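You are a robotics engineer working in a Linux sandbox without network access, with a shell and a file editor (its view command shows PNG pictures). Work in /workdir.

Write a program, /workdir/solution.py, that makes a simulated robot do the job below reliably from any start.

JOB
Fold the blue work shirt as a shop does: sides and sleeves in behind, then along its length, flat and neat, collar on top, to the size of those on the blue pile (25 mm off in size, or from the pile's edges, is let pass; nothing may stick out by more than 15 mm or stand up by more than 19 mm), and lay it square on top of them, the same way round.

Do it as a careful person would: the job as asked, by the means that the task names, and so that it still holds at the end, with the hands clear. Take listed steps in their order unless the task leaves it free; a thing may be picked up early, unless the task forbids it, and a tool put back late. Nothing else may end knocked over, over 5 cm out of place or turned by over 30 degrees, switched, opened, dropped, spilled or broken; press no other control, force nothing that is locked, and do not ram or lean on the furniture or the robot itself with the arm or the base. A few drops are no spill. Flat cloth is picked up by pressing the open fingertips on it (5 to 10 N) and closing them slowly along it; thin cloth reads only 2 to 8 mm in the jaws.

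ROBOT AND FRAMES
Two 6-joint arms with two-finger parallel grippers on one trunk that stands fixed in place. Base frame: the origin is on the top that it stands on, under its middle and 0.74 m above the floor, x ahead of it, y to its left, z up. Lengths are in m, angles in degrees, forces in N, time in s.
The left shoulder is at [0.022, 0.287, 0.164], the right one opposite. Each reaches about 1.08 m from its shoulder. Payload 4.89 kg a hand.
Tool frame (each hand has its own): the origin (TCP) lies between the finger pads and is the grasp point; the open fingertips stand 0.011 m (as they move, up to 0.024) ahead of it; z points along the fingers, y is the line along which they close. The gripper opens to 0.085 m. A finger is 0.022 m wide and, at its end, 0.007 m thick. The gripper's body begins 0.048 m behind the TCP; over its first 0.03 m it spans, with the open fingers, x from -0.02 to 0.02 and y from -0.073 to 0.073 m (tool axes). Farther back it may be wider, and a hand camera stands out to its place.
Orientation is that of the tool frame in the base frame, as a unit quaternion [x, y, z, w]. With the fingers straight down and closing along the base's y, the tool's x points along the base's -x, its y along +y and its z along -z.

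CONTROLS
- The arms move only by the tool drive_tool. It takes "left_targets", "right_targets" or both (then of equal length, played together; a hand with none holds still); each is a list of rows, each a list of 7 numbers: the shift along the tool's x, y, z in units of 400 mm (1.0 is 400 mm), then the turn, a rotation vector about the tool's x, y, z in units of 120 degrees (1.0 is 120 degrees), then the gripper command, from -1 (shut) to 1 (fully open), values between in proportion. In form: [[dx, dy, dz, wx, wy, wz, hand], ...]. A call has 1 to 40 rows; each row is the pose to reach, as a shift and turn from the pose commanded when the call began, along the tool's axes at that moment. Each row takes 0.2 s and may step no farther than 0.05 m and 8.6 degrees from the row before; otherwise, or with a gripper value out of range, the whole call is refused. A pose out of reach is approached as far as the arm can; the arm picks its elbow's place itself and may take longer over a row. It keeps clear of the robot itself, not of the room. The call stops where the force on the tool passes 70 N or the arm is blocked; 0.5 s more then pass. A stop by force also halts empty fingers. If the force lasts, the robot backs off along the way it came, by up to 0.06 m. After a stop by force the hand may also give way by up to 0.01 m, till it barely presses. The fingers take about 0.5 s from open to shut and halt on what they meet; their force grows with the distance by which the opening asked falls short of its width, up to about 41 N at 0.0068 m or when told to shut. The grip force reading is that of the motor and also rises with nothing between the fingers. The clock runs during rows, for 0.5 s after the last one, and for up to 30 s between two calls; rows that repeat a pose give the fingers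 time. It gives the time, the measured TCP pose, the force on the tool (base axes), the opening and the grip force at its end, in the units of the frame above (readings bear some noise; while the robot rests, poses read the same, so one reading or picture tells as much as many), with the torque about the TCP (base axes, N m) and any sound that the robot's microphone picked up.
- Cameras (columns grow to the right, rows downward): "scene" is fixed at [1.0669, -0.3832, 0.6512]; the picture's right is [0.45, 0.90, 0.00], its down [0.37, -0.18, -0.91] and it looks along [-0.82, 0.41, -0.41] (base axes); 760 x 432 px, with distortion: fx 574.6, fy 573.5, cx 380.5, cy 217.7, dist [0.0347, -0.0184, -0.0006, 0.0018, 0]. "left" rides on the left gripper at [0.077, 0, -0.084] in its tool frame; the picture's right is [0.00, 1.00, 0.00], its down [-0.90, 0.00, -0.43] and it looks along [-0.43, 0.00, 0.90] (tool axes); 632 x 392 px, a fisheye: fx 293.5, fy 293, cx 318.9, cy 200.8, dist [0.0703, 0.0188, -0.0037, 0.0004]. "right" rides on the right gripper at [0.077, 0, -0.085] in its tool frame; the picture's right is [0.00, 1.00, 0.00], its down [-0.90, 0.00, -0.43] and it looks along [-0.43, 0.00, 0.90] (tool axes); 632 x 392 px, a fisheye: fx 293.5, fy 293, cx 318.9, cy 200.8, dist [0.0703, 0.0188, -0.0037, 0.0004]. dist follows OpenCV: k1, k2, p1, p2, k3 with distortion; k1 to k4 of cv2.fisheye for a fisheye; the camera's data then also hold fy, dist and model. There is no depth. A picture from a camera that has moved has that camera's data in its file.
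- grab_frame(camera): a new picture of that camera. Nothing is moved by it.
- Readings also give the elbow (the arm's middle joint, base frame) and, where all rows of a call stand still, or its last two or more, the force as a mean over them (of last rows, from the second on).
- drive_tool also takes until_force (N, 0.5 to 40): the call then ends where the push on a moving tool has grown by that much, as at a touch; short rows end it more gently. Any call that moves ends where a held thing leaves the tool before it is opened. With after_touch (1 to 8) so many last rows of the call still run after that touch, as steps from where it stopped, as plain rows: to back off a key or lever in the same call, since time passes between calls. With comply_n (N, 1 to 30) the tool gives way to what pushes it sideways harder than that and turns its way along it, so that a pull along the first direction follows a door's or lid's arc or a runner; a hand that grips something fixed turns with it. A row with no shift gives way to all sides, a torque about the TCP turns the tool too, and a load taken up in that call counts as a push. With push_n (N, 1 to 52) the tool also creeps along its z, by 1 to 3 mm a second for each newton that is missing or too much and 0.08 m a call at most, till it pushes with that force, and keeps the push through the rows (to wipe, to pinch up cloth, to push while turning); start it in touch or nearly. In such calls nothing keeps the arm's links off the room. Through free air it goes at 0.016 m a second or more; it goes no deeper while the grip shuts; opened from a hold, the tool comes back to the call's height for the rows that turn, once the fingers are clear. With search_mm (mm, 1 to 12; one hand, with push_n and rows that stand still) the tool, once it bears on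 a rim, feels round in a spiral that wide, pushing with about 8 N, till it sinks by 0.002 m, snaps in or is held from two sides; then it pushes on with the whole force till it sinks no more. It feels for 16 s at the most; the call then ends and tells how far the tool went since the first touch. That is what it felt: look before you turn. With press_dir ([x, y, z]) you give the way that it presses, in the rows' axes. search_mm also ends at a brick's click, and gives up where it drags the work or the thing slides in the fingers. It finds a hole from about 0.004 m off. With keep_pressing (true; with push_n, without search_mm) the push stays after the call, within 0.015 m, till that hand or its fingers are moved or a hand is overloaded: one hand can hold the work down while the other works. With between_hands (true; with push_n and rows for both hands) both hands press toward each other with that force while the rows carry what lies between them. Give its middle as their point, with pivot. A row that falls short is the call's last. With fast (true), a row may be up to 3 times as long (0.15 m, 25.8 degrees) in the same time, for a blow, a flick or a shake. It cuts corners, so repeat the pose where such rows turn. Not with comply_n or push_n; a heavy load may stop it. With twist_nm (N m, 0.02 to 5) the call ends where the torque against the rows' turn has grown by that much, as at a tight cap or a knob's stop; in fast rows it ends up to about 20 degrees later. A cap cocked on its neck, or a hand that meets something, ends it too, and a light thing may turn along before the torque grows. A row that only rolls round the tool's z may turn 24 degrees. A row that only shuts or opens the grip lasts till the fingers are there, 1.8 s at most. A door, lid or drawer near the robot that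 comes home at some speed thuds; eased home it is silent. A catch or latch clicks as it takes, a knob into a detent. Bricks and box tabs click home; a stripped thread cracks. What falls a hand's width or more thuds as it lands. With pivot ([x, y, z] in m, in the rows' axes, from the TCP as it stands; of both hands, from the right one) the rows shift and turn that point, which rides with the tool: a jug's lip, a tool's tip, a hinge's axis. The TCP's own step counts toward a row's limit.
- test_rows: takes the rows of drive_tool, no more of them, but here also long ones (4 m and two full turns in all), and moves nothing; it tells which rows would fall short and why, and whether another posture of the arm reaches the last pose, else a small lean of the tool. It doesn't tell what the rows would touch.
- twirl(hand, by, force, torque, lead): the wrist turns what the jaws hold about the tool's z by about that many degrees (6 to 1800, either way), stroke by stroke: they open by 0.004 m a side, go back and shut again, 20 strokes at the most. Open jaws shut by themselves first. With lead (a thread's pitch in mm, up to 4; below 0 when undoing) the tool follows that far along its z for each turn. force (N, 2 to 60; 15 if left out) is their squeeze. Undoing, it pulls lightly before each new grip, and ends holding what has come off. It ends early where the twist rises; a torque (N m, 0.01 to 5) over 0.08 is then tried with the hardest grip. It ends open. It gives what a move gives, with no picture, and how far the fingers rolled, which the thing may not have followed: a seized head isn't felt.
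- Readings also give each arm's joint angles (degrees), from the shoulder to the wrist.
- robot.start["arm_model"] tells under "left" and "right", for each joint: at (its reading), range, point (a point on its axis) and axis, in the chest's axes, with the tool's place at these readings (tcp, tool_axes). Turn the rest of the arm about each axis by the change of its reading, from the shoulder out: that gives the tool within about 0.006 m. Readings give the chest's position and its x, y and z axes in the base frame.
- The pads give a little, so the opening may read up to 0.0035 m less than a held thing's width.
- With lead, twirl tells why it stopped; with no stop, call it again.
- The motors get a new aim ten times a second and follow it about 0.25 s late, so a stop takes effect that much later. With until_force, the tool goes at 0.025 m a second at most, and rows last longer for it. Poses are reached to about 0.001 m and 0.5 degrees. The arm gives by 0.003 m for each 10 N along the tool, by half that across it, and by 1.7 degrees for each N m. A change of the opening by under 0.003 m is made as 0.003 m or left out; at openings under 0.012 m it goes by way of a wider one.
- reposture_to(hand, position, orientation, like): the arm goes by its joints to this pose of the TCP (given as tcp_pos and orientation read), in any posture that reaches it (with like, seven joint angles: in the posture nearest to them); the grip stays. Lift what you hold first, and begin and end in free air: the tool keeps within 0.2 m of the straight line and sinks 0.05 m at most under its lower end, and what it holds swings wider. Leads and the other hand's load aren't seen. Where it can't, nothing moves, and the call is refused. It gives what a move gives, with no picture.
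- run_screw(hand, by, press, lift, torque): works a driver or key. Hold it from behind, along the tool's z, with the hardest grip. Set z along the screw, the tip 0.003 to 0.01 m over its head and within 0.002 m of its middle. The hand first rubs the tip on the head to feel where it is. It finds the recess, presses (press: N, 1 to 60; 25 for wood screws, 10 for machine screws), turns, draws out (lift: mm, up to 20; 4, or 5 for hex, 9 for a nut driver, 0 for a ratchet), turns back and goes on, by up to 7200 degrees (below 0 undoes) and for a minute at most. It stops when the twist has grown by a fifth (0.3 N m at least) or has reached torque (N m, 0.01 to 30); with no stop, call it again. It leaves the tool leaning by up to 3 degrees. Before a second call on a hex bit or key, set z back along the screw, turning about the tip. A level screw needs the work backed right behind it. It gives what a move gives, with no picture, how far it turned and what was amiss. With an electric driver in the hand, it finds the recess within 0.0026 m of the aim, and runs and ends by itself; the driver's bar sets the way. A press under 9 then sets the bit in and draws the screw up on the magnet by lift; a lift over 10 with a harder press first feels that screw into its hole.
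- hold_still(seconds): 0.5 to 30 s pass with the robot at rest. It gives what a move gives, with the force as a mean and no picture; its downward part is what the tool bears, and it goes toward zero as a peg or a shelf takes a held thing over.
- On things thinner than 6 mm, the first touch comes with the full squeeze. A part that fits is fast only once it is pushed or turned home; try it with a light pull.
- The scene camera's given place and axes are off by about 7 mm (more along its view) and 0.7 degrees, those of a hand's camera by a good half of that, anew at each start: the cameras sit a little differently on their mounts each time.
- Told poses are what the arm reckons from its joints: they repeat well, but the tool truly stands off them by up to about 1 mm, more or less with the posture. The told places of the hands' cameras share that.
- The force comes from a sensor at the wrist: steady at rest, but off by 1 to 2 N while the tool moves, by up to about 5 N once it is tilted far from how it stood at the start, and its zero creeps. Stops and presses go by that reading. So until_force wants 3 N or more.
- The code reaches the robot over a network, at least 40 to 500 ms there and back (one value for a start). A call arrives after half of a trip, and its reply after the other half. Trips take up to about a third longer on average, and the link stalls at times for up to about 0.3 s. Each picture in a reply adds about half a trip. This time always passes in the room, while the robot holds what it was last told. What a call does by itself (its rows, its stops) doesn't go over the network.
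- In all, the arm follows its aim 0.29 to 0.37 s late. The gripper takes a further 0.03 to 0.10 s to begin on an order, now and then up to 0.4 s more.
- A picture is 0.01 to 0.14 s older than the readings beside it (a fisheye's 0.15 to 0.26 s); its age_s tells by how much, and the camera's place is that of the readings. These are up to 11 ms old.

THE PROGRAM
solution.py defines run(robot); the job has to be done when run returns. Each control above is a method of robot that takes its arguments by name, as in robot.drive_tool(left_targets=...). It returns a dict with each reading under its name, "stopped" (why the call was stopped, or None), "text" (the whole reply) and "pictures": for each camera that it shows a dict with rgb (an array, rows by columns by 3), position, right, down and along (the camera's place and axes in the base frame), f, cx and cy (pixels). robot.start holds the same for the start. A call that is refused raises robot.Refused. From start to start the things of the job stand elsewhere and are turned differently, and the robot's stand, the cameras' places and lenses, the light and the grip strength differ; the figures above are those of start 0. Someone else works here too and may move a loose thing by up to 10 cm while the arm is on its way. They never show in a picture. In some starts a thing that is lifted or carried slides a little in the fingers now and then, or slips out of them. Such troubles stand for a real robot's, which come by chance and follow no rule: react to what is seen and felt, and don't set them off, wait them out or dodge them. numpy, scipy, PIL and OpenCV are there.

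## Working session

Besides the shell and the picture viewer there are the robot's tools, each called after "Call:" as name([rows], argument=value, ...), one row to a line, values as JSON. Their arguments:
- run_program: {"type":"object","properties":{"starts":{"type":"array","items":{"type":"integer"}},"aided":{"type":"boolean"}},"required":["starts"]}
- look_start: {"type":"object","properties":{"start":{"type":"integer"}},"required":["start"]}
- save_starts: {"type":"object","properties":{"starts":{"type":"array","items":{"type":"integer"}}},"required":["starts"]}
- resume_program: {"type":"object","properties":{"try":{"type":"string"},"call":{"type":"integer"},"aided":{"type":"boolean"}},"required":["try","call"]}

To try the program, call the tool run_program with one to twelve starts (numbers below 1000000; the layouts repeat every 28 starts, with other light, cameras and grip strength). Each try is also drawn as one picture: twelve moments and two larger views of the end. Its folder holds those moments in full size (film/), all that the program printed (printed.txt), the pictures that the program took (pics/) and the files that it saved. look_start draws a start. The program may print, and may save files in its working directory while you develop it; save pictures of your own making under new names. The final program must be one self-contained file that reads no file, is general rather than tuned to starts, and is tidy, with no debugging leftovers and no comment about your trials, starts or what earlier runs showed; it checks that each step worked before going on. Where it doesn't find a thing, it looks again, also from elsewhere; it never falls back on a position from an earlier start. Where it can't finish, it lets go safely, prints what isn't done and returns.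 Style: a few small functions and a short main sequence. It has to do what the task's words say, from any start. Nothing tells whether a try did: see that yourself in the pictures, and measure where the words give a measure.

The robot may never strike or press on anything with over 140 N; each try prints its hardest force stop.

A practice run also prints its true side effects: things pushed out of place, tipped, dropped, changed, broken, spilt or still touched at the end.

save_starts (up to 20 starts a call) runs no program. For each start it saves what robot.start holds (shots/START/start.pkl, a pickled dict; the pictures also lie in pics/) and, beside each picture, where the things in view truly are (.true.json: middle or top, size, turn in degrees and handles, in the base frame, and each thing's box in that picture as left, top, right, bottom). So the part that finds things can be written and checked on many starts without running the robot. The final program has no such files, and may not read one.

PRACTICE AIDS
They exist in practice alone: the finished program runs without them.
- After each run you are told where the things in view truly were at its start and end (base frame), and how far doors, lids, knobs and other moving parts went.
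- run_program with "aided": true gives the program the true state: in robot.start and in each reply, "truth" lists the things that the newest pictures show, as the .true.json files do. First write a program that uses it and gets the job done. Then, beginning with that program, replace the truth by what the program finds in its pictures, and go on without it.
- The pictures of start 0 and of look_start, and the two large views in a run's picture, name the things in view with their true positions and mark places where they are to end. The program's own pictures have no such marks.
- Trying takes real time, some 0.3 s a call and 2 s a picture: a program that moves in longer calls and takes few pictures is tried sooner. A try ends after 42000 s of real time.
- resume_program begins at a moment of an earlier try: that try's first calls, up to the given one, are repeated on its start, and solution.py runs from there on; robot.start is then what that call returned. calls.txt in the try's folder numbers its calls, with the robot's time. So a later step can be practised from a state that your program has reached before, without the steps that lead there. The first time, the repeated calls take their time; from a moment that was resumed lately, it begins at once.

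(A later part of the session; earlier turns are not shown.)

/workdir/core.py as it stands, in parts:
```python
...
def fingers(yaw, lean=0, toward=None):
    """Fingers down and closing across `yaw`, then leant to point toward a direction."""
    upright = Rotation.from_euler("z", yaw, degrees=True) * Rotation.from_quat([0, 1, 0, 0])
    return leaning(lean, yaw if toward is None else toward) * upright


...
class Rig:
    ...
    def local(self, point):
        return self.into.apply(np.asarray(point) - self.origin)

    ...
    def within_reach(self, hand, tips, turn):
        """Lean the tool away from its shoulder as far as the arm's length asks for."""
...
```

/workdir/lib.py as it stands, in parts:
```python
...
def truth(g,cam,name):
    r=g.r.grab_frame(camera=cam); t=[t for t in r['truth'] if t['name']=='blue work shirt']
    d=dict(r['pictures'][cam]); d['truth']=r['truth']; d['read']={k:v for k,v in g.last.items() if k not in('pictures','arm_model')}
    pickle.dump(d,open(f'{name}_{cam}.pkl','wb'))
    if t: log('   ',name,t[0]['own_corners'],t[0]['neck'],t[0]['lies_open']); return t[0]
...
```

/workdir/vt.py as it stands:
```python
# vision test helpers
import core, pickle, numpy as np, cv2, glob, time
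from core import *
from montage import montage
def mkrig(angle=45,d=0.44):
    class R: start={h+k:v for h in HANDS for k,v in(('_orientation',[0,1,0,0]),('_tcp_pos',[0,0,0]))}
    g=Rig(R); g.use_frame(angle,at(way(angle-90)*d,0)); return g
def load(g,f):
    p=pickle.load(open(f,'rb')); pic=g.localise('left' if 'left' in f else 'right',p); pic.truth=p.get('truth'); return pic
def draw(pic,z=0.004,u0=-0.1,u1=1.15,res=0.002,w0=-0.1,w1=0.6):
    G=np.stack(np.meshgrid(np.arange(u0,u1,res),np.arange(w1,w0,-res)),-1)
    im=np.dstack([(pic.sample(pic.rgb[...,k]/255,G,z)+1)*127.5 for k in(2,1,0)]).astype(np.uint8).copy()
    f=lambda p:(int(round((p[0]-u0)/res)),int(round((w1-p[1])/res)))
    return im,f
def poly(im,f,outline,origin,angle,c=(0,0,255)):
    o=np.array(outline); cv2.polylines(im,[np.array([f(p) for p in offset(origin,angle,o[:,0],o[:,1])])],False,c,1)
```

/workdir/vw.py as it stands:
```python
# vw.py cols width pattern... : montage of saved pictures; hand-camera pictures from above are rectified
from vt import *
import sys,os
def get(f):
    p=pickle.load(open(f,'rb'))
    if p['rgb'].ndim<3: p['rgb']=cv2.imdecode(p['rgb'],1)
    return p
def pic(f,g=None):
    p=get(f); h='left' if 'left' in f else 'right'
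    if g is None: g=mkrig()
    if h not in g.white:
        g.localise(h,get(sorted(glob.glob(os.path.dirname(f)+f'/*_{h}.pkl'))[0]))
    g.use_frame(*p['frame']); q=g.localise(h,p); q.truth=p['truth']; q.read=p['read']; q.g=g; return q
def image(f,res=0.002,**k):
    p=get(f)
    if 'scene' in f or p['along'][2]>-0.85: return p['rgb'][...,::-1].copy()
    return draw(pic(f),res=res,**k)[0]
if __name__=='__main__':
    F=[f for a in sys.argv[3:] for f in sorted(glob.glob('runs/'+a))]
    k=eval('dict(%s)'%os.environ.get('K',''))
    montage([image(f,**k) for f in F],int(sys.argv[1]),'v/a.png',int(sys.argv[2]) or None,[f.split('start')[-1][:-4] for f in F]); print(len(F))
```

View /workdir/v/a.png

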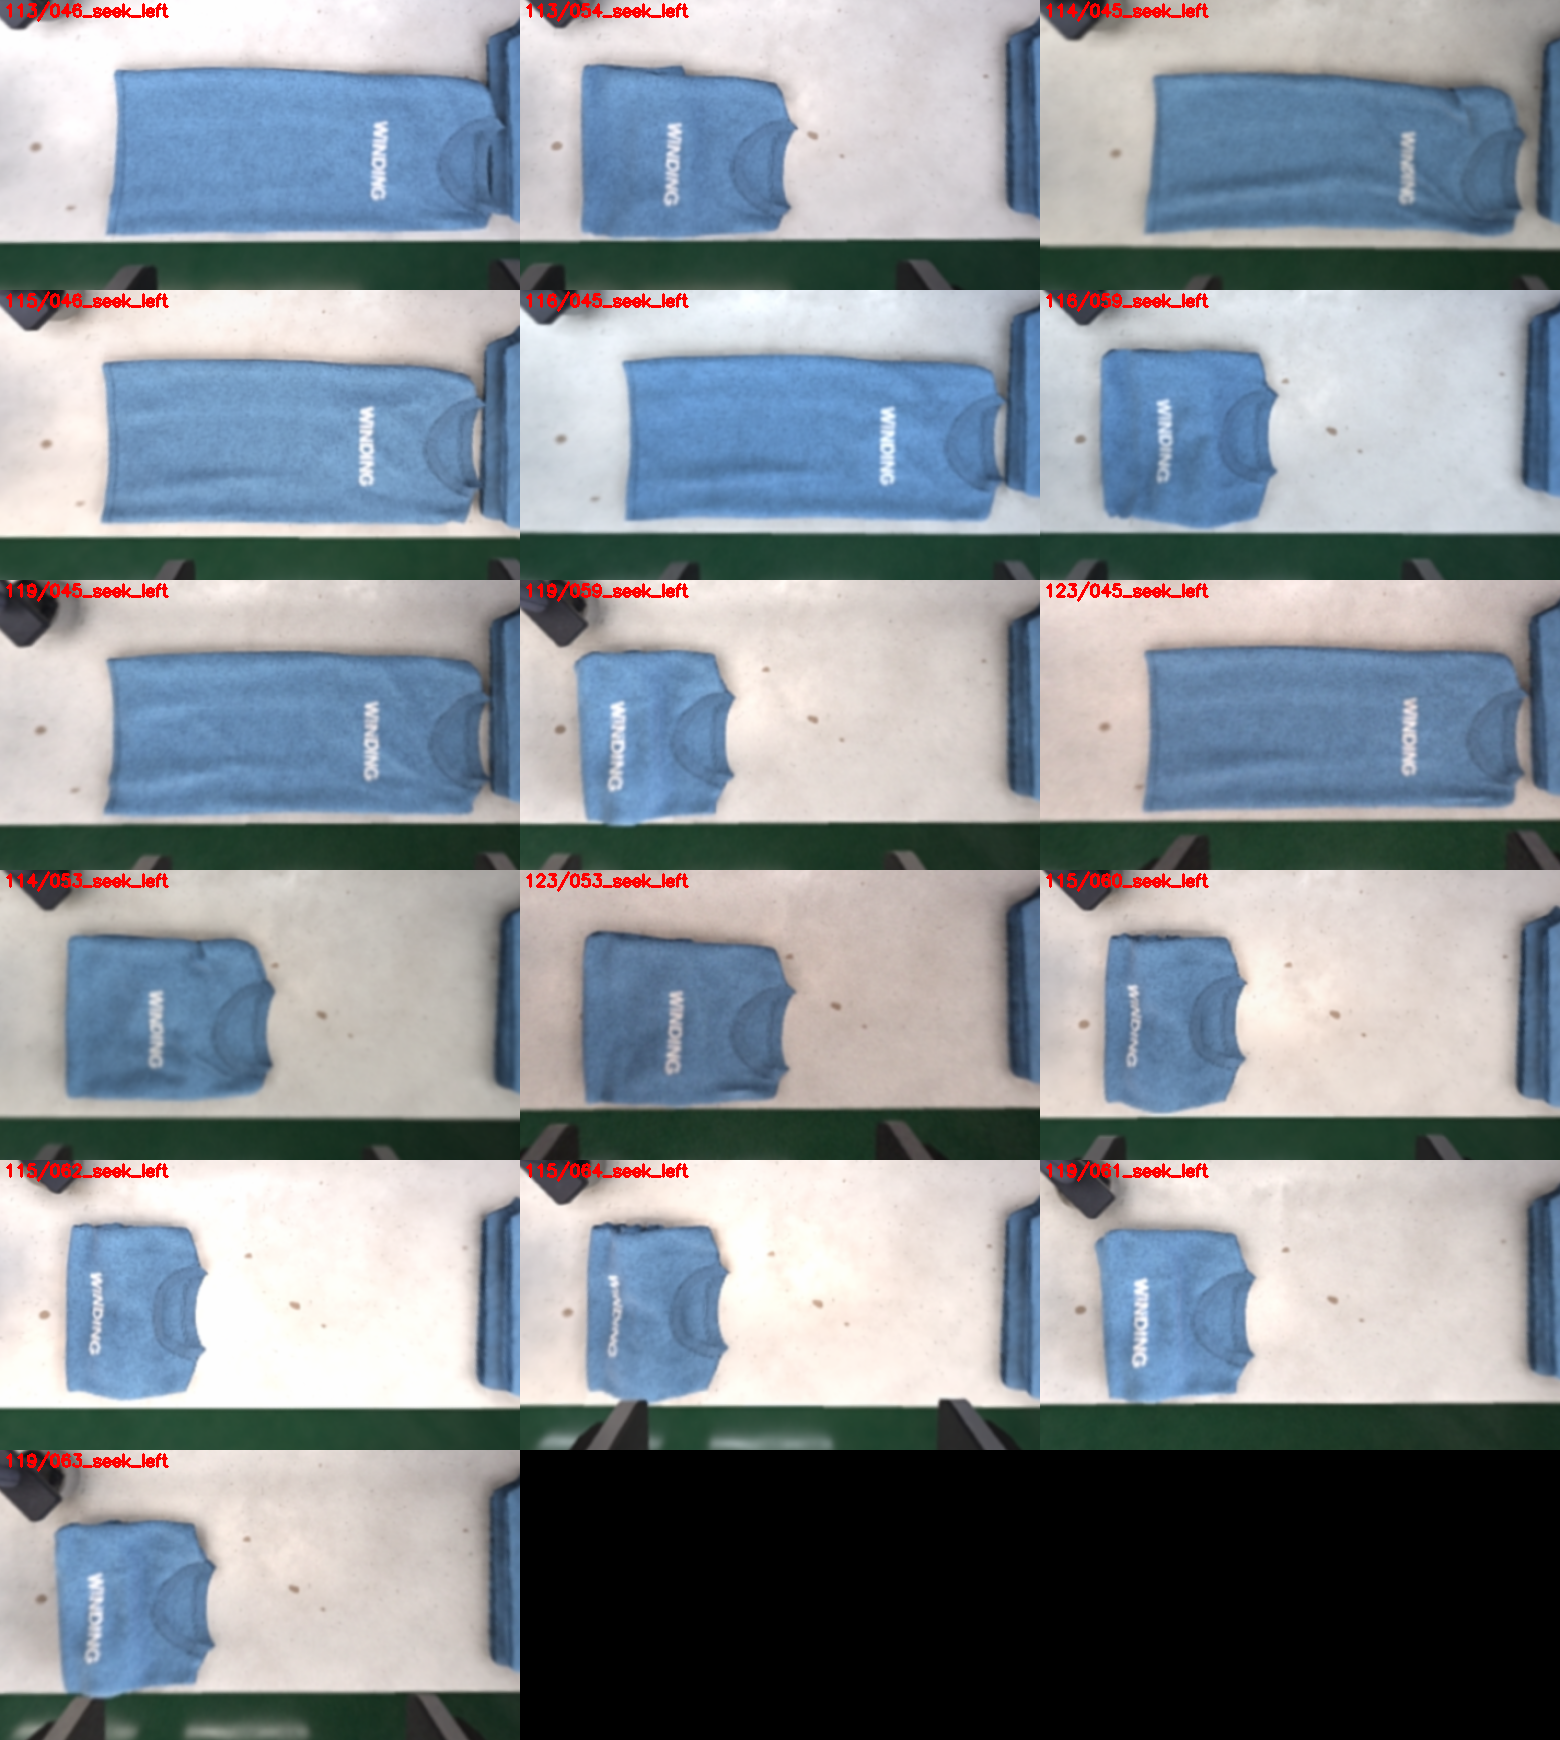

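```bash
cd /workdir && python vw.py 3 520 '018_start113/*_scene.pkl' '018_start114/*_scene.pkl' '018_start123/*_scene.pkl' '018_start116/*_onto_pile_scene.pkl' '018_start113/*packet_left.pkl'; for s in 115 116 119 123; do echo == $s; cut -c1-200 runs/018_start$s/log.txt | grep -A80 roll_hem | grep -E "truth|pinch|follow|wall.*(stop|reach)" ; done
```

```text
11
== 115
48 roll_hem>grasp>pinch t 125.5 wall 2765 | l [0.212, 0.302, 0.023] w0.0579 F[0.4, 1.3, 9.9] | r [0.208, 0.051, 0.024] w0.0609 F[-1.3, 2.1, 8.1] 
49 roll_hem>grasp>pinch t 132.4 wall 3018 | l [0.213, 0.303, 0.029] w0.0063 F[1.5, -0.5, 6.4] | r [0.208, 0.05, 0.03] w0.0063 F[-0.3, -0.8, 6.5] 
50 roll_hem>follow t 137.3 wall 3184 | l [0.278, 0.313, 0.032] w0.0063 F[1.4, -1.3, 1.8] | r [0.273, 0.041, 0.032] w0.006 F[1.3, 1.8, 2.3] 
      truth [[0.354, 0.232, 0.016], [0.332, 0.09, 0.015], [0.614, 0.229, 0.011], [0.601, 0.117, 0.001], [0.742, 0.174, 0.002]] top 0.053
54 roll_hem>grasp>pinch t 143.7 wall 3278 | l [0.486, 0.301, 0.022] w0.066 F[0.0, 0.7, 6.5] | r [0.482, 0.046, 0.022] w0.0651 F[0.0, 0.8, 2.6] 
55 roll_hem>grasp>pinch t 146.1 wall 3356 | l [0.453, 0.301, 0.028] w0.0081 F[1.2, -0.8, 9.1] | r [0.451, 0.046, 0.028] w0.0072 F[1.9, -0.9, 16.6] 
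56 roll_hem>follow t 150.4 wall 3517 | l [0.056, 0.318, 0.038] w0.0063 F[1.2, -2.1, 4.8] | r [0.05, 0.048, 0.037] w0.0072 F[0.8, 2.3, 3.4] 
      truth [[0.114, 0.232, 0.031], [0.152, 0.103, 0.023], [0.15, 0.227, 0.044], [0.159, 0.146, 0.036], [0.256, 0.177, 0.002]] top 0.059
      truth [[0.12, 0.23, 0.03], [0.157, 0.103, 0.021], [0.158, 0.226, 0.042], [0.168, 0.145, 0.033], [0.257, 0.177, 0.002]] top 0.065
      truth [[0.12, 0.23, 0.03], [0.157, 0.103, 0.021], [0.158, 0.226, 0.042], [0.168, 0.145, 0.033], [0.257, 0.177, 0.002]] top 0.065
      truth [[0.12, 0.23, 0.03], [0.157, 0.103, 0.021], [0.158, 0.226, 0.042], [0.168, 0.145, 0.033], [0.257, 0.177, 0.002]] top 0.065
== 116
47 roll_hem>grasp>pinch t 134.8 wall 2885 | l [0.218, 0.311, 0.023] w0.0608 F[-0.1, 1.6, 10.3] | r [0.215, 0.06, 0.024] w0.0608 F[-0.3, 2.0, 7.3] 
48 roll_hem>grasp>pinch t 137.2 wall 2962 | l [0.218, 0.311, 0.029] w0.0076 F[2.1, -1.0, 9.0] | r [0.215, 0.058, 0.029] w0.0065 F[0.2, 1.1, 7.7] 
49 roll_hem>follow t 142.1 wall 3112 | l [0.256, 0.319, 0.032] w0.0065 F[2.8, 0.3, 4.1] | r [0.253, 0.051, 0.031] w0.0065 F[-0.1, 2.3, 1.5] 
      truth [[0.32, 0.251, 0.003], [0.316, 0.087, 0.012], [0.625, 0.232, 0.012], [0.602, 0.129, 0.001], [0.751, 0.179, 0.002]] top 0.049
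53 roll_hem>grasp>pinch t 149.4 wall 3212 | l [0.443, 0.308, 0.022] w0.0659 F[-0.3, 1.3, 8.1] | r [0.441, 0.058, 0.022] w0.0662 F[0.2, 1.3, 7.4] 
54 roll_hem>grasp>pinch t 152.1 wall 3303 | l [0.412, 0.307, 0.028] w0.0083 F[1.4, 1.9, 22.4] | r [0.41, 0.058, 0.028] w0.0068 F[-0.9, 1.3, 17.8] 
55 roll_hem>follow t 156.8 wall 3461 | l [0.055, 0.323, 0.039] w0.0072 F[1.1, -1.8, 2.8] | r [0.051, 0.054, 0.037] w0.0068 F[0.5, 3.0, 1.5] 
      truth [[0.197, 0.253, 0.036], [0.193, 0.094, 0.027], [0.215, 0.226, 0.039], [0.211, 0.161, 0.023], [0.324, 0.189, 0.002]] top 0.049
      truth [[0.199, 0.252, 0.035], [0.198, 0.094, 0.027], [0.219, 0.226, 0.037], [0.214, 0.161, 0.022], [0.324, 0.189, 0.002]] top 0.051
      truth [[0.199, 0.252, 0.035], [0.198, 0.094, 0.027], [0.219, 0.226, 0.037], [0.214, 0.161, 0.022], [0.324, 0.189, 0.002]] top 0.051
65 feel_top t 187.4 wall 3583 | l [0.591, 0.255, 0.061] w0.0407 F[-0.1, 0.2, -0.3] | r [0.051, 0.079, 0.355] w0.0853 F[-0.4, 0.8, -0.9] stopped in row 13 (left hand): the force on the tool changed by 
68 fold_onto_pile>fold_onto_pile>pinch t 196.1 wall 3617 | l [0.275, 0.035, 0.024] w0.0724 F[-0.0, -2.3, 6.8] | r [0.292, 0.314, 0.015] w0.0731 F[-0.3, 1.6, 3.5] 
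69 fold_onto_pile>fold_onto_pile>pinch t 203.8 wall 3783 | l [0.276, 0.037, 0.026] w0.004 F[0.2, 3.3, 8.2] | r [0.293, 0.312, 0.025] w0.0079 F[-1.8, -11.5, 14.8] 
70 fold_onto_pile>fold_onto_pile>follow t 210.1 wall 3885 | l [0.73, 0.042, 0.315] w0.0036 F[-9.7, 0.4, 0.1] | r [0.453, 0.041, 0.313] w0.0058 F[10.0, 0.4, -0.5] 
      truth [[0.391, 0.21, 0.002], [0.482, 0.03, 0.005], [0.787, 0.015, 0.104], [0.474, 0.037, 0.129], [0.572, 0.072, 0.294]] top 0.32
72 fold_onto_pile>fold_onto_pile>follow t 215.3 wall 3984 | l [0.73, 0.34, 0.069] w0.0036 F[-10.0, 2.0, 5.0] | r [0.451, 0.344, 0.07] w0.0058 F[10.2, 0.2, 0.1] 
      truth [[0.391, 0.21, 0.002], [0.484, 0.033, 0.005], [0.781, 0.203, 0.001], [0.487, 0.195, 0.04], [0.572, 0.374, 0.052]] top 0.078
      truth [[0.391, 0.21, 0.002], [0.484, 0.033, 0.005], [0.781, 0.203, 0.001], [0.487, 0.195, 0.04], [0.582, 0.379, 0.041]] top 0.079 corners [[0.658, 0.399, 0.046], [0.321, 0.196, 0.03], [0.445, -0
      truth [[0.391, 0.21, 0.002], [0.484, 0.033, 0.005], [0.781, 0.203, 0.001], [0.487, 0.195, 0.04], [0.582, 0.379, 0.041]] top 0.079 corners [[0.658, 0.399, 0.046], [0.321, 0.196, 0.03], [0.445, -0
      truth [[0.486, 0.206, 0.002], [0.574, 0.034, 0.005], [0.862, 0.192, 0.001], [0.585, 0.194, 0.04], [0.681, 0.377, 0.041]] top 0.076
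== 119
47 roll_hem>grasp>pinch t 130.7 wall 2796 | l [0.201, 0.294, 0.023] w0.0607 F[0.7, 1.7, 10.7] | r [0.201, 0.045, 0.023] w0.0595 F[-1.3, 0.6, 5.0] 
48 roll_hem>grasp>pinch t 137.9 wall 2998 | l [0.201, 0.295, 0.029] w0.0072 F[1.0, -1.8, 6.5] | r [0.201, 0.044, 0.028] w0.0067 F[0.1, -0.5, 6.3] 
49 roll_hem>follow t 142.4 wall 3139 | l [0.281, 0.305, 0.033] w0.0072 F[0.3, -2.8, 6.1] | r [0.281, 0.037, 0.032] w0.0065 F[0.2, 3.0, 1.8] 
      truth [[0.337, 0.232, 0.015], [0.328, 0.084, 0.019], [0.627, 0.238, 0.006], [0.619, 0.123, 0.001], [0.757, 0.166, 0.002]] top 0.048
53 roll_hem>grasp>pinch t 148.9 wall 3249 | l [0.495, 0.296, 0.023] w0.066 F[-0.6, 0.4, 7.0] | r [0.495, 0.046, 0.021] w0.0653 F[-0.7, 0.3, 5.7] 
54 roll_hem>grasp>pinch t 151.2 wall 3321 | l [0.463, 0.295, 0.029] w0.01 F[0.1, -1.3, 16.3] | r [0.463, 0.045, 0.027] w0.0079 F[0.1, 1.2, 17.9] 
55 roll_hem>follow t 155.9 wall 3483 | l [0.054, 0.304, 0.041] w0.0072 F[4.5, -1.7, 16.1] | r [0.053, 0.037, 0.039] w0.0072 F[0.7, 2.3, 7.2] 
      truth [[0.09, 0.227, 0.013], [0.094, 0.092, 0.019], [0.155, 0.231, 0.015], [0.16, 0.139, 0.004], [0.279, 0.17, 0.002]] top 0.05
      truth [[0.094, 0.225, 0.016], [0.102, 0.099, 0.022], [0.157, 0.231, 0.009], [0.162, 0.141, 0.001], [0.279, 0.17, 0.002]] top 0.065
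      truth [[0.094, 0.225, 0.016], [0.102, 0.099, 0.022], [0.157, 0.231, 0.009], [0.162, 0.141, 0.001], [0.279, 0.17, 0.002]] top 0.065
      truth [[0.094, 0.225, 0.016], [0.102, 0.099, 0.022], [0.157, 0.231, 0.009], [0.162, 0.141, 0.001], [0.279, 0.17, 0.002]] top 0.065
== 123
47 roll_hem>grasp>pinch t 134.6 wall 2807 | l [0.416, 0.305, 0.023] w0.0649 F[-1.1, 0.6, 6.0] | r [0.416, 0.058, 0.022] w0.0666 F[-1.5, 1.6, 10.3] 
48 roll_hem>grasp>pinch t 142.0 wall 3042 | l [0.416, 0.305, 0.029] w0.0082 F[-0.9, -0.4, 7.3] | r [0.416, 0.058, 0.029] w0.0068 F[-0.2, 1.1, 7.7] 
49 roll_hem>follow t 149.1 wall 3269 | l [0.055, 0.317, 0.039] w0.0075 F[0.1, -0.6, 1.9] | r [0.053, 0.05, 0.039] w0.0068 F[0.2, 2.5, 0.9] 
      truth [[0.195, 0.21, 0.001], [0.182, 0.116, 0.004], [0.254, 0.233, 0.019], [0.256, 0.126, 0.001], [0.39, 0.151, 0.002]] top 0.043
      truth [[0.195, 0.21, 0.002], [0.182, 0.116, 0.004], [0.255, 0.233, 0.018], [0.257, 0.126, 0.001], [0.39, 0.151, 0.002]] top 0.043
      truth [[0.195, 0.21, 0.002], [0.182, 0.116, 0.004], [0.255, 0.233, 0.018], [0.257, 0.126, 0.001], [0.39, 0.151, 0.002]] top 0.043
59 feel_top t 180.8 wall 3401 | l [0.599, 0.202, 0.061] w0.0405 F[-0.3, 0.6, 0.2] | r [0.049, 0.08, 0.358] w0.0853 F[-0.1, 0.6, -0.5] stopped in row 14 (left hand): the force on the tool changed by as
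62 fold_onto_pile>fold_onto_pile>pinch t 188.5 wall 3433 | l [0.289, 0.039, 0.017] w0.0853 F[-0.4, 1.6, 2.7] | r [0.296, 0.304, 0.015] w0.0857 F[-1.5, 0.9, 10.0] 
63 fold_onto_pile>fold_onto_pile>pinch t 192.5 wall 3587 | l [0.288, 0.036, 0.03] w0.0088 F[-0.9, 1.4, 8.9] | r [0.295, 0.307, 0.028] w0.0075 F[-2.0, -2.2, 7.5] 
64 fold_onto_pile>fold_onto_pile>follow t 194.3 wall 3647 | l [0.308, 0.033, 0.112] w0.0075 F[-1.3, 2.4, -1.5] | r [0.279, 0.312, 0.109] w0.0071 F[-0.0, -1.4, -0.5]  right hand out of reach, approache
      truth [[0.205, 0.209, 0.002], [0.194, 0.114, 0.004], [0.276, 0.23, 0.065], [0.3, 0.137, 0.03], [0.327, 0.159, 0.03]] top 0.121
66 let_go t 196.1 wall 3687 | l [0.308, 0.033, 0.143] w0.0075 F[-1.0, 2.9, -1.0] | r [0.279, 0.312, 0.114] w0.0071 F[0.2, -1.3, -0.5]  right hand out of reach, approached as far as the arm can: row 1 
    follow(rig, [hold(middle, angle, 0.04), hold(middle, angle + 12, 0.12, 0, (12, 12)),
  File "solution.py", line 571, in follow
```

View /workdir/v/a.png

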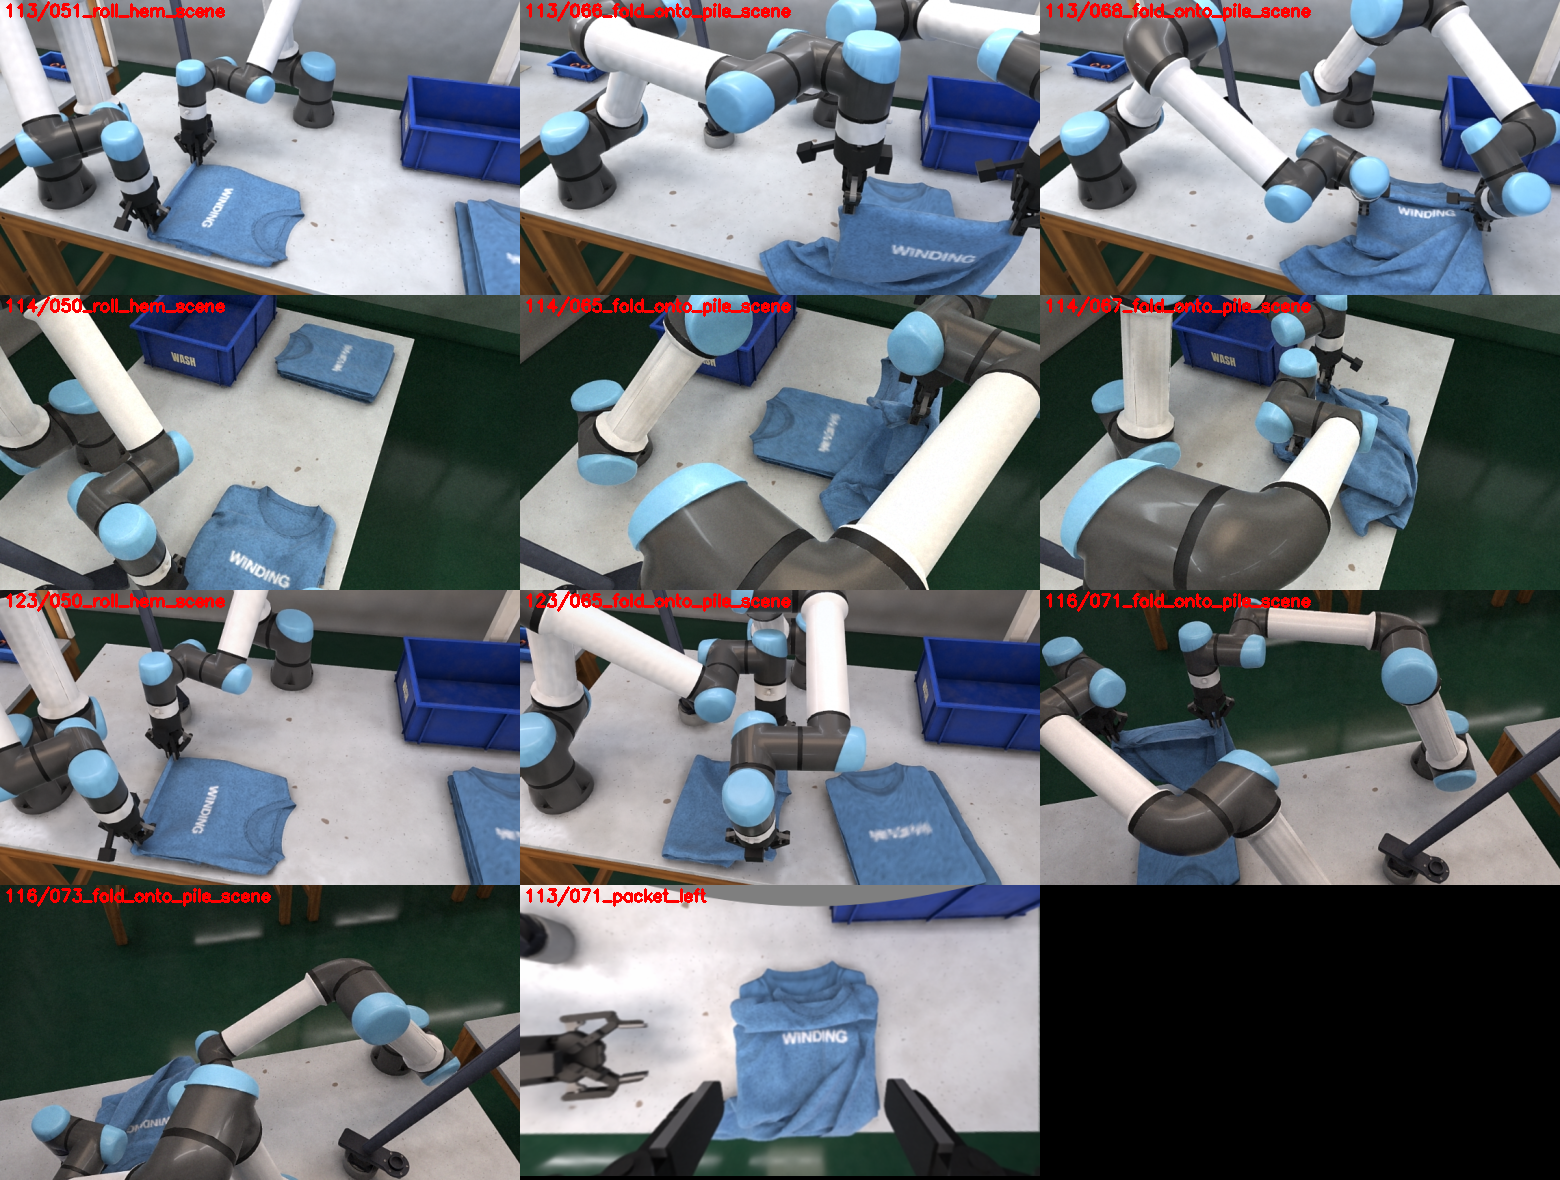

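```bash
cd /workdir && python - <<'E'
from vw import *
for s in (113,114,116,123):
    print('==',s)
    for f in sorted(glob.glob(f'runs/018_start{s}/*_left.pkl')):
        if 'slide' in f or '006' in f:
            q=pic(f)
            print(f[-26:],[(np.round(q.g.local(t['centre']),3).tolist(),t.get('yaw_deg',t.get('turn'))) for t in q.truth if 'folded' in t['name']])
    print(q.truth[-1].keys())
E
grep -E "slide_pile t" runs/018_start123/log.txt runs/018_start114/log.txt | cut -c1-150; nproc; cat runs/018_start114/calls.txt | sed -n 50,56p | cut -c1-200
```

```text
== 113
start113/006_seek_left.pkl []
13/010_slide_pile_left.pkl []
13/058_slide_pile_left.pkl []
13/076_slide_pile_left.pkl []
dict_keys(['name', 'centre', 'corners', 'top_z', 'own_corners', 'lies_open', 'neck'])
== 114
start114/006_seek_left.pkl []
14/009_slide_pile_left.pkl []
14/057_slide_pile_left.pkl []
dict_keys(['name', 'centre', 'corners', 'top_z', 'own_corners', 'lies_open', 'neck'])
== 116
start116/006_seek_left.pkl []
16/009_slide_pile_left.pkl []
16/063_slide_pile_left.pkl []
16/082_slide_pile_left.pkl []
dict_keys(['name', 'centre', 'corners', 'top_z', 'own_corners', 'lies_open', 'neck'])
== 123
start123/006_seek_left.pkl []
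23/009_slide_pile_left.pkl []
23/057_slide_pile_left.pkl []
dict_keys(['name', 'centre', 'corners', 'top_z', 'own_corners', 'lies_open', 'neck'])
runs/018_start123/log.txt:7 slide_pile t 16.7 wall 23 | l [0.773, 0.241, 0.209] w0.0853 F[0.6, 1.3, -0.2] | r [0.05, 0.082, 0.362] w0.0853 F[0.3, -0.0
runs/018_start123/log.txt:54 slide_pile t 166.5 wall 3381 | l [0.822, 0.247, 0.027] w0.0864 F[6.9, 0.2, 11.3] | r [0.049, 0.08, 0.358] w0.0853 F[0.1, 
runs/018_start123/log.txt:55 slide_pile t 169.6 wall 3388 | l [0.774, 0.246, 0.209] w0.0853 F[-0.4, 0.7, -1.0] | r [0.049, 0.08, 0.358] w0.0853 F[0.0,
runs/018_start114/log.txt:7 slide_pile t 13.2 wall 21 | l [0.775, 0.229, 0.21] w0.0852 F[0.0, 0.0, 0.1] | r [0.047, 0.08, 0.362] w0.0852 F[0.6, 0.3, -
runs/018_start114/log.txt:54 slide_pile t 150.4 wall 2962 | l [0.857, 0.228, 0.02] w0.0864 F[5.8, -0.3, 7.6] | r [0.052, 0.08, 0.36] w0.0852 F[0.1, 0.
runs/018_start114/log.txt:55 slide_pile t 153.5 wall 2968 | l [0.776, 0.228, 0.207] w0.0852 F[0.6, 0.1, 0.7] | r [0.052, 0.08, 0.36] w0.0852 F[0.1, 0.
2
50 135.0 s grab_frame
51 139.9 s drive_tool
52 141.6 s drive_tool
53 141.7 s grab_frame
54 150.4 s drive_tool
55 153.5 s drive_tool
56 156.6 s drive_tool
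```

```bash
cd /workdir && K="u0=0.35,u1=1.25,w0=-0.05,w1=0.5" python vw.py 4 390 '018_start123/006_seek_left.pkl' '018_start123/009_slide*' '018_start123/045_seek_left.pkl' '018_start123/057_slide*' '018_start113/006_seek_left.pkl' '018_start113/010_slide*' '018_start113/046_seek_left.pkl' '018_start113/058_slide*'; grep -E "find_pile" runs/018_start1*/log.txt | cut -c1-150;  sed -n '/53 look/,/57 look/p' runs/018_start123/log.txt | cut -c1-420
```

```text
8
runs/018_start113/log.txt:    find_pile Pile(centre=array([0.649, 0.23 ]), angle=np.float64(10.0), width=0.28, length=0.365)
runs/018_start113/log.txt:    find_pile Pile(centre=array([0.951, 0.231]), angle=np.float64(0.0), width=0.28, length=0.365)
runs/018_start113/log.txt:    find_pile Pile(centre=array([0.593, 0.223]), angle=np.float64(6.5), width=0.28, length=0.365)
runs/018_start113/log.txt:    find_pile Pile(centre=array([0.648, 0.227]), angle=np.float64(8.5), width=0.28, length=0.365)
runs/018_start114/log.txt:    find_pile Pile(centre=array([0.804, 0.227]), angle=np.float64(-4.0), width=0.28, length=0.365)
runs/018_start114/log.txt:    find_pile Pile(centre=array([0.95 , 0.227]), angle=np.float64(-1.5), width=0.28, length=0.365)
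runs/018_start114/log.txt:    find_pile Pile(centre=array([0.597, 0.226]), angle=np.float64(4.5), width=0.28, length=0.365)
runs/018_start115/log.txt:    find_pile Pile(centre=array([0.602, 0.207]), angle=np.float64(2.5), width=0.28, length=0.365)
runs/018_start115/log.txt:    find_pile Pile(centre=array([0.941, 0.203]), angle=np.float64(-1.5), width=0.28, length=0.365)
runs/018_start116/log.txt:    find_pile Pile(centre=array([0.687, 0.258]), angle=np.float64(-0.5), width=0.28, length=0.365)
runs/018_start116/log.txt:    find_pile Pile(centre=array([0.938, 0.257]), angle=np.float64(-1.0), width=0.28, length=0.365)
runs/018_start116/log.txt:    find_pile Pile(centre=array([0.591, 0.255]), angle=np.float64(0.0), width=0.28, length=0.365)
runs/018_start116/log.txt:    find_pile Pile(centre=array([0.701, 0.249]), angle=np.float64(2.5), width=0.28, length=0.365)
runs/018_start119/log.txt:    find_pile Pile(centre=array([0.72 , 0.232]), angle=np.float64(4.5), width=0.28, length=0.365)
runs/018_start119/log.txt:    find_pile Pile(centre=array([0.942, 0.234]), angle=np.float64(0.0), width=0.28, length=0.365)
runs/018_start123/log.txt:    find_pile Pile(centre=array([0.75 , 0.239]), angle=np.float64(8.0), width=0.28, length=0.365)
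runs/018_start123/log.txt:    find_pile Pile(centre=array([0.936, 0.246]), angle=np.float64(0.5), width=0.28, length=0.365)
runs/018_start123/log.txt:    find_pile Pile(centre=array([0.599, 0.201]), angle=np.float64(20.5), width=0.28, length=0.365)
53 look left seek
      truth [[0.195, 0.21, 0.002], [0.182, 0.116, 0.004], [0.255, 0.233, 0.018], [0.257, 0.126, 0.001], [0.39, 0.151, 0.002]] top 0.043
    find_strip (array([0.018, 0.021, 0.024, ..., 0.39 , 0.393, 0.396], shape=(127,)), array([0.086, 0.056, 0.032, ..., 0.218, 0.221, 0.227], shape=(127,)), array([0.302, 0.32 , 0.326, ..., 0.239, 0.236, 0.233], shape=(127,)))
54 slide_pile t 166.5 wall 3381 | l [0.822, 0.247, 0.027] w0.0864 F[6.9, 0.2, 11.3] | r [0.049, 0.08, 0.358] w0.0853 F[0.1, 0.6, -0.8] 
55 slide_pile t 169.6 wall 3388 | l [0.774, 0.246, 0.209] w0.0853 F[-0.4, 0.7, -1.0] | r [0.049, 0.08, 0.358] w0.0853 F[0.0, 0.7, -0.6] 
56 slide_pile>seek t 173.0 wall 3391 | l [0.599, 0.301, 0.549] w0.0853 F[-0.9, 0.6, -0.4] | r [0.049, 0.08, 0.358] w0.0853 F[-0.2, 0.6, -0.7] 
57 look left slide_pile>seek
```

View /workdir/v/a.png

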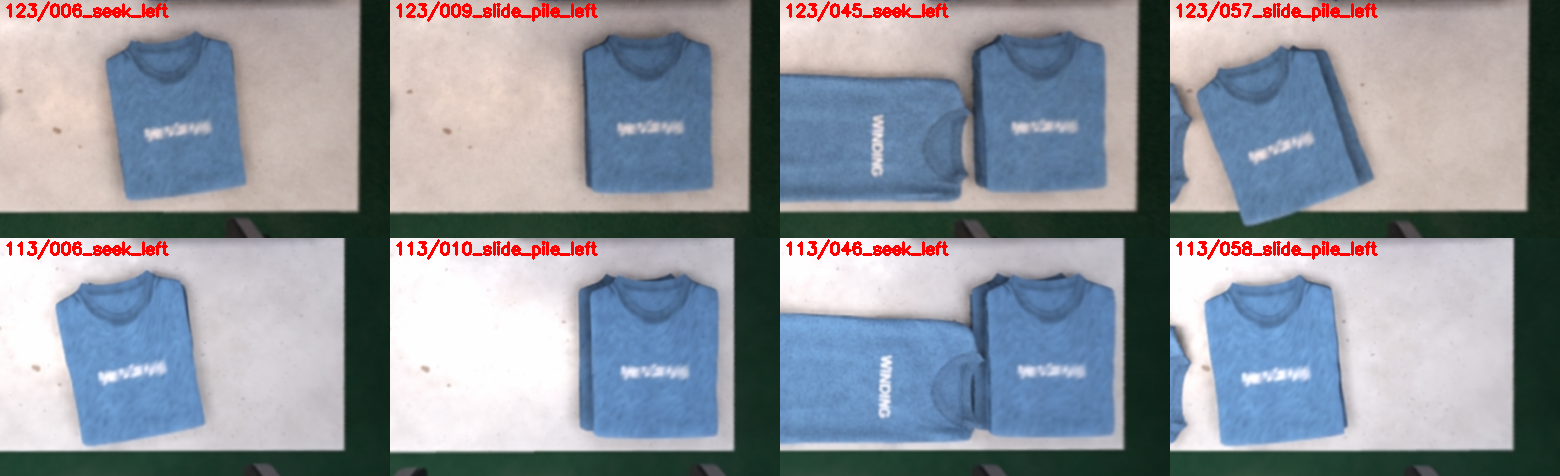

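```bash
cd /workdir && grep -E "slide_pile t" runs/018_start113/log.txt runs/018_start11[569]/log.txt runs/017*/log.txt | cut -c1-125; python - <<'E'
from vw import *
for d in (0.39,0.445,0.495):
    g=mkrig(45,d)
    for u in (1.14,1.09,1.0,0.9,0.8):
        t=g.within_reach('left',np.array([u,0.23,0.012]),fingers(180,15)); y=t.apply([0,1,0]); z=t.apply([0,0,1])
        print(d,u,'finger dz',round(0.046*y[2],4),'lean',round(np.degrees(np.arcsin(-z[0]))))
E
K="u0=0.7,u1=1.15,w0=0.0,w1=0.5,res=0.0015" python vw.py 6 260 '018_start*/0[01]*_slide*' '017_start*/0[01]*_slide*'
```

```text
runs/018_start113/log.txt:7 slide_pile t 16.8 wall 27 | l [0.776, 0.234, 0.12] w0.0851 F[-0.5, 0.1, 1.0] | r [0.05, 0.081, 0.
runs/018_start113/log.txt:8 slide_pile t 18.1 wall 28 | l [0.775, 0.233, 0.211] w0.0851 F[-0.5, -0.3, 0.9] | r [0.05, 0.081, 
runs/018_start113/log.txt:55 slide_pile t 169.1 wall 3462 | l [0.856, 0.232, 0.022] w0.0861 F[5.3, -0.7, 8.3] | r [0.05, 0.07
runs/018_start113/log.txt:56 slide_pile t 172.4 wall 3470 | l [0.775, 0.231, 0.207] w0.0851 F[0.4, 0.2, -0.2] | r [0.05, 0.07
runs/018_start113/log.txt:74 slide_pile t 228.9 wall 4062 | l [0.477, 0.194, 0.208] w0.0851 F[0.3, -0.6, 1.0] | r [0.049, 0.0
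runs/018_start115/log.txt:7 slide_pile t 15.2 wall 25 | l [0.773, 0.209, 0.074] w0.0852 F[0.6, -0.2, -0.2] | r [0.049, 0.081,
runs/018_start115/log.txt:8 slide_pile t 16.5 wall 27 | l [0.773, 0.209, 0.21] w0.0852 F[0.6, -0.3, 0.1] | r [0.05, 0.081, 0.
runs/018_start116/log.txt:7 slide_pile t 15.9 wall 24 | l [0.774, 0.26, 0.21] w0.0853 F[0.3, 0.4, -0.2] | r [0.05, 0.082, 0.3
runs/018_start116/log.txt:60 slide_pile t 174.3 wall 3566 | l [0.82, 0.259, 0.012] w0.0864 F[3.9, 0.1, 3.3] | r [0.051, 0.079
runs/018_start116/log.txt:61 slide_pile t 177.2 wall 3571 | l [0.775, 0.258, 0.2] w0.0853 F[-0.3, -0.4, -0.4] | r [0.051, 0.0
runs/018_start116/log.txt:80 slide_pile t 238.2 wall 4090 | l [0.512, 0.256, 0.206] w0.0853 F[0.9, 0.7, -0.2] | r [0.05, 0.07
runs/018_start119/log.txt:7 slide_pile t 16.0 wall 23 | l [0.773, 0.232, 0.209] w0.0852 F[-0.3, -0.3, 0.7] | r [0.05, 0.08, 0
runs/017_start85/log.txt:7 slide_pile t 16.6 wall 16 | l [0.759, 0.221, 0.21] w0.0853 F[-1.2, 0.1, -0.3] | r [0.05, 0.081, 0.
runs/017_start86/log.txt:7 slide_pile t 14.8 wall 14 | l [0.76, 0.233, 0.211] w0.0851 F[-0.4, -0.2, -0.5] | r [0.05, 0.079, 0
runs/017_start86/log.txt:51 slide_pile t 136.7 wall 1026 | l [1.028, 0.236, 0.206] w0.0851 F[-0.4, -0.8, -0.2] | r [0.052, 0.
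runs/017_start86/log.txt:67 slide_pile t 193.4 wall 1335 | l [0.974, 0.227, 0.206] w0.0847 F[0.3, -1.4, -0.1] | r [0.05, 0.08
runs/017_start87/log.txt:7 slide_pile t 15.1 wall 16 | l [0.76, 0.208, 0.12] w0.0852 F[0.3, -0.3, 0.2] | r [0.049, 0.081, 0.3
runs/017_start87/log.txt:8 slide_pile t 16.2 wall 17 | l [0.76, 0.208, 0.211] w0.0852 F[0.2, -0.2, 0.1] | r [0.049, 0.081, 0.
runs/017_start87/log.txt:52 slide_pile t 125.2 wall 999 | l [1.014, 0.21, 0.207] w0.0852 F[0.4, -0.2, -0.1] | r [0.05, 0.081,
runs/017_start87/log.txt:68 slide_pile t 185.5 wall 1374 | l [0.774, 0.198, 0.209] w0.0852 F[0.0, 0.4, 0.3] | r [0.051, 0.08,
runs/017_start88/log.txt:7 slide_pile t 16.7 wall 16 | l [0.759, 0.26, 0.209] w0.0852 F[0.3, 0.0, 0.3] | r [0.049, 0.079, 0.3
runs/017_start88/log.txt:51 slide_pile t 144.2 wall 1143 | l [1.034, 0.257, 0.208] w0.0852 F[0.4, -0.8, -1.5] | r [0.049, 0.0
runs/017_start91/log.txt:7 slide_pile t 16.2 wall 15 | l [0.757, 0.235, 0.209] w0.0853 F[-0.9, 1.4, -0.5] | r [0.05, 0.081, 0
runs/017_start91/log.txt:51 slide_pile t 136.1 wall 1084 | l [1.019, 0.237, 0.208] w0.0853 F[0.4, 0.3, 0.2] | r [0.051, 0.079
runs/017_start91/log.txt:67 slide_pile t 195.4 wall 1402 | l [0.897, 0.251, 0.206] w0.0853 F[-0.0, -0.4, 0.6] | r [0.047, 0.0
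runs/017_start91/log.txt:70 slide_pile t 205.9 wall 1425 | l [0.552, 0.195, 0.207] w0.0853 F[-1.2, 1.2, 0.0] | r [0.048, 0.08
runs/017_start95/log.txt:7 slide_pile t 16.8 wall 16 | l [0.761, 0.233, 0.211] w0.0851 F[-0.1, -0.2, -0.8] | r [0.05, 0.082, 
runs/017_start95/log.txt:51 slide_pile t 143.7 wall 1065 | l [1.026, 0.237, 0.207] w0.0847 F[-0.8, 0.2, 0.4] | r [0.049, 0.07
runs/017_start95/log.txt:67 slide_pile t 202.5 wall 1384 | l [0.925, 0.246, 0.208] w0.0851 F[-0.3, 0.6, 0.4] | r [0.053, 0.07
0.39 1.14 finger dz 0.0051 lean 3
0.39 1.09 finger dz 0.0023 lean 10
0.39 1.0 finger dz 0.0 lean 15
0.39 0.9 finger dz 0.0 lean 15
0.39 0.8 finger dz 0.0 lean 15
0.445 1.14 finger dz 0.008 lean -2
0.445 1.09 finger dz 0.0042 lean 7
0.445 1.0 finger dz 0.0 lean 15
0.445 0.9 finger dz 0.0 lean 15
0.445 0.8 finger dz 0.0 lean 15
0.495 1.14 finger dz 0.0102 lean -5
0.495 1.09 finger dz 0.0072 lean 2
0.495 1.0 finger dz 0.0 lean 15
0.495 0.9 finger dz 0.0 lean 15
0.495 0.8 finger dz 0.0 lean 15
12
```

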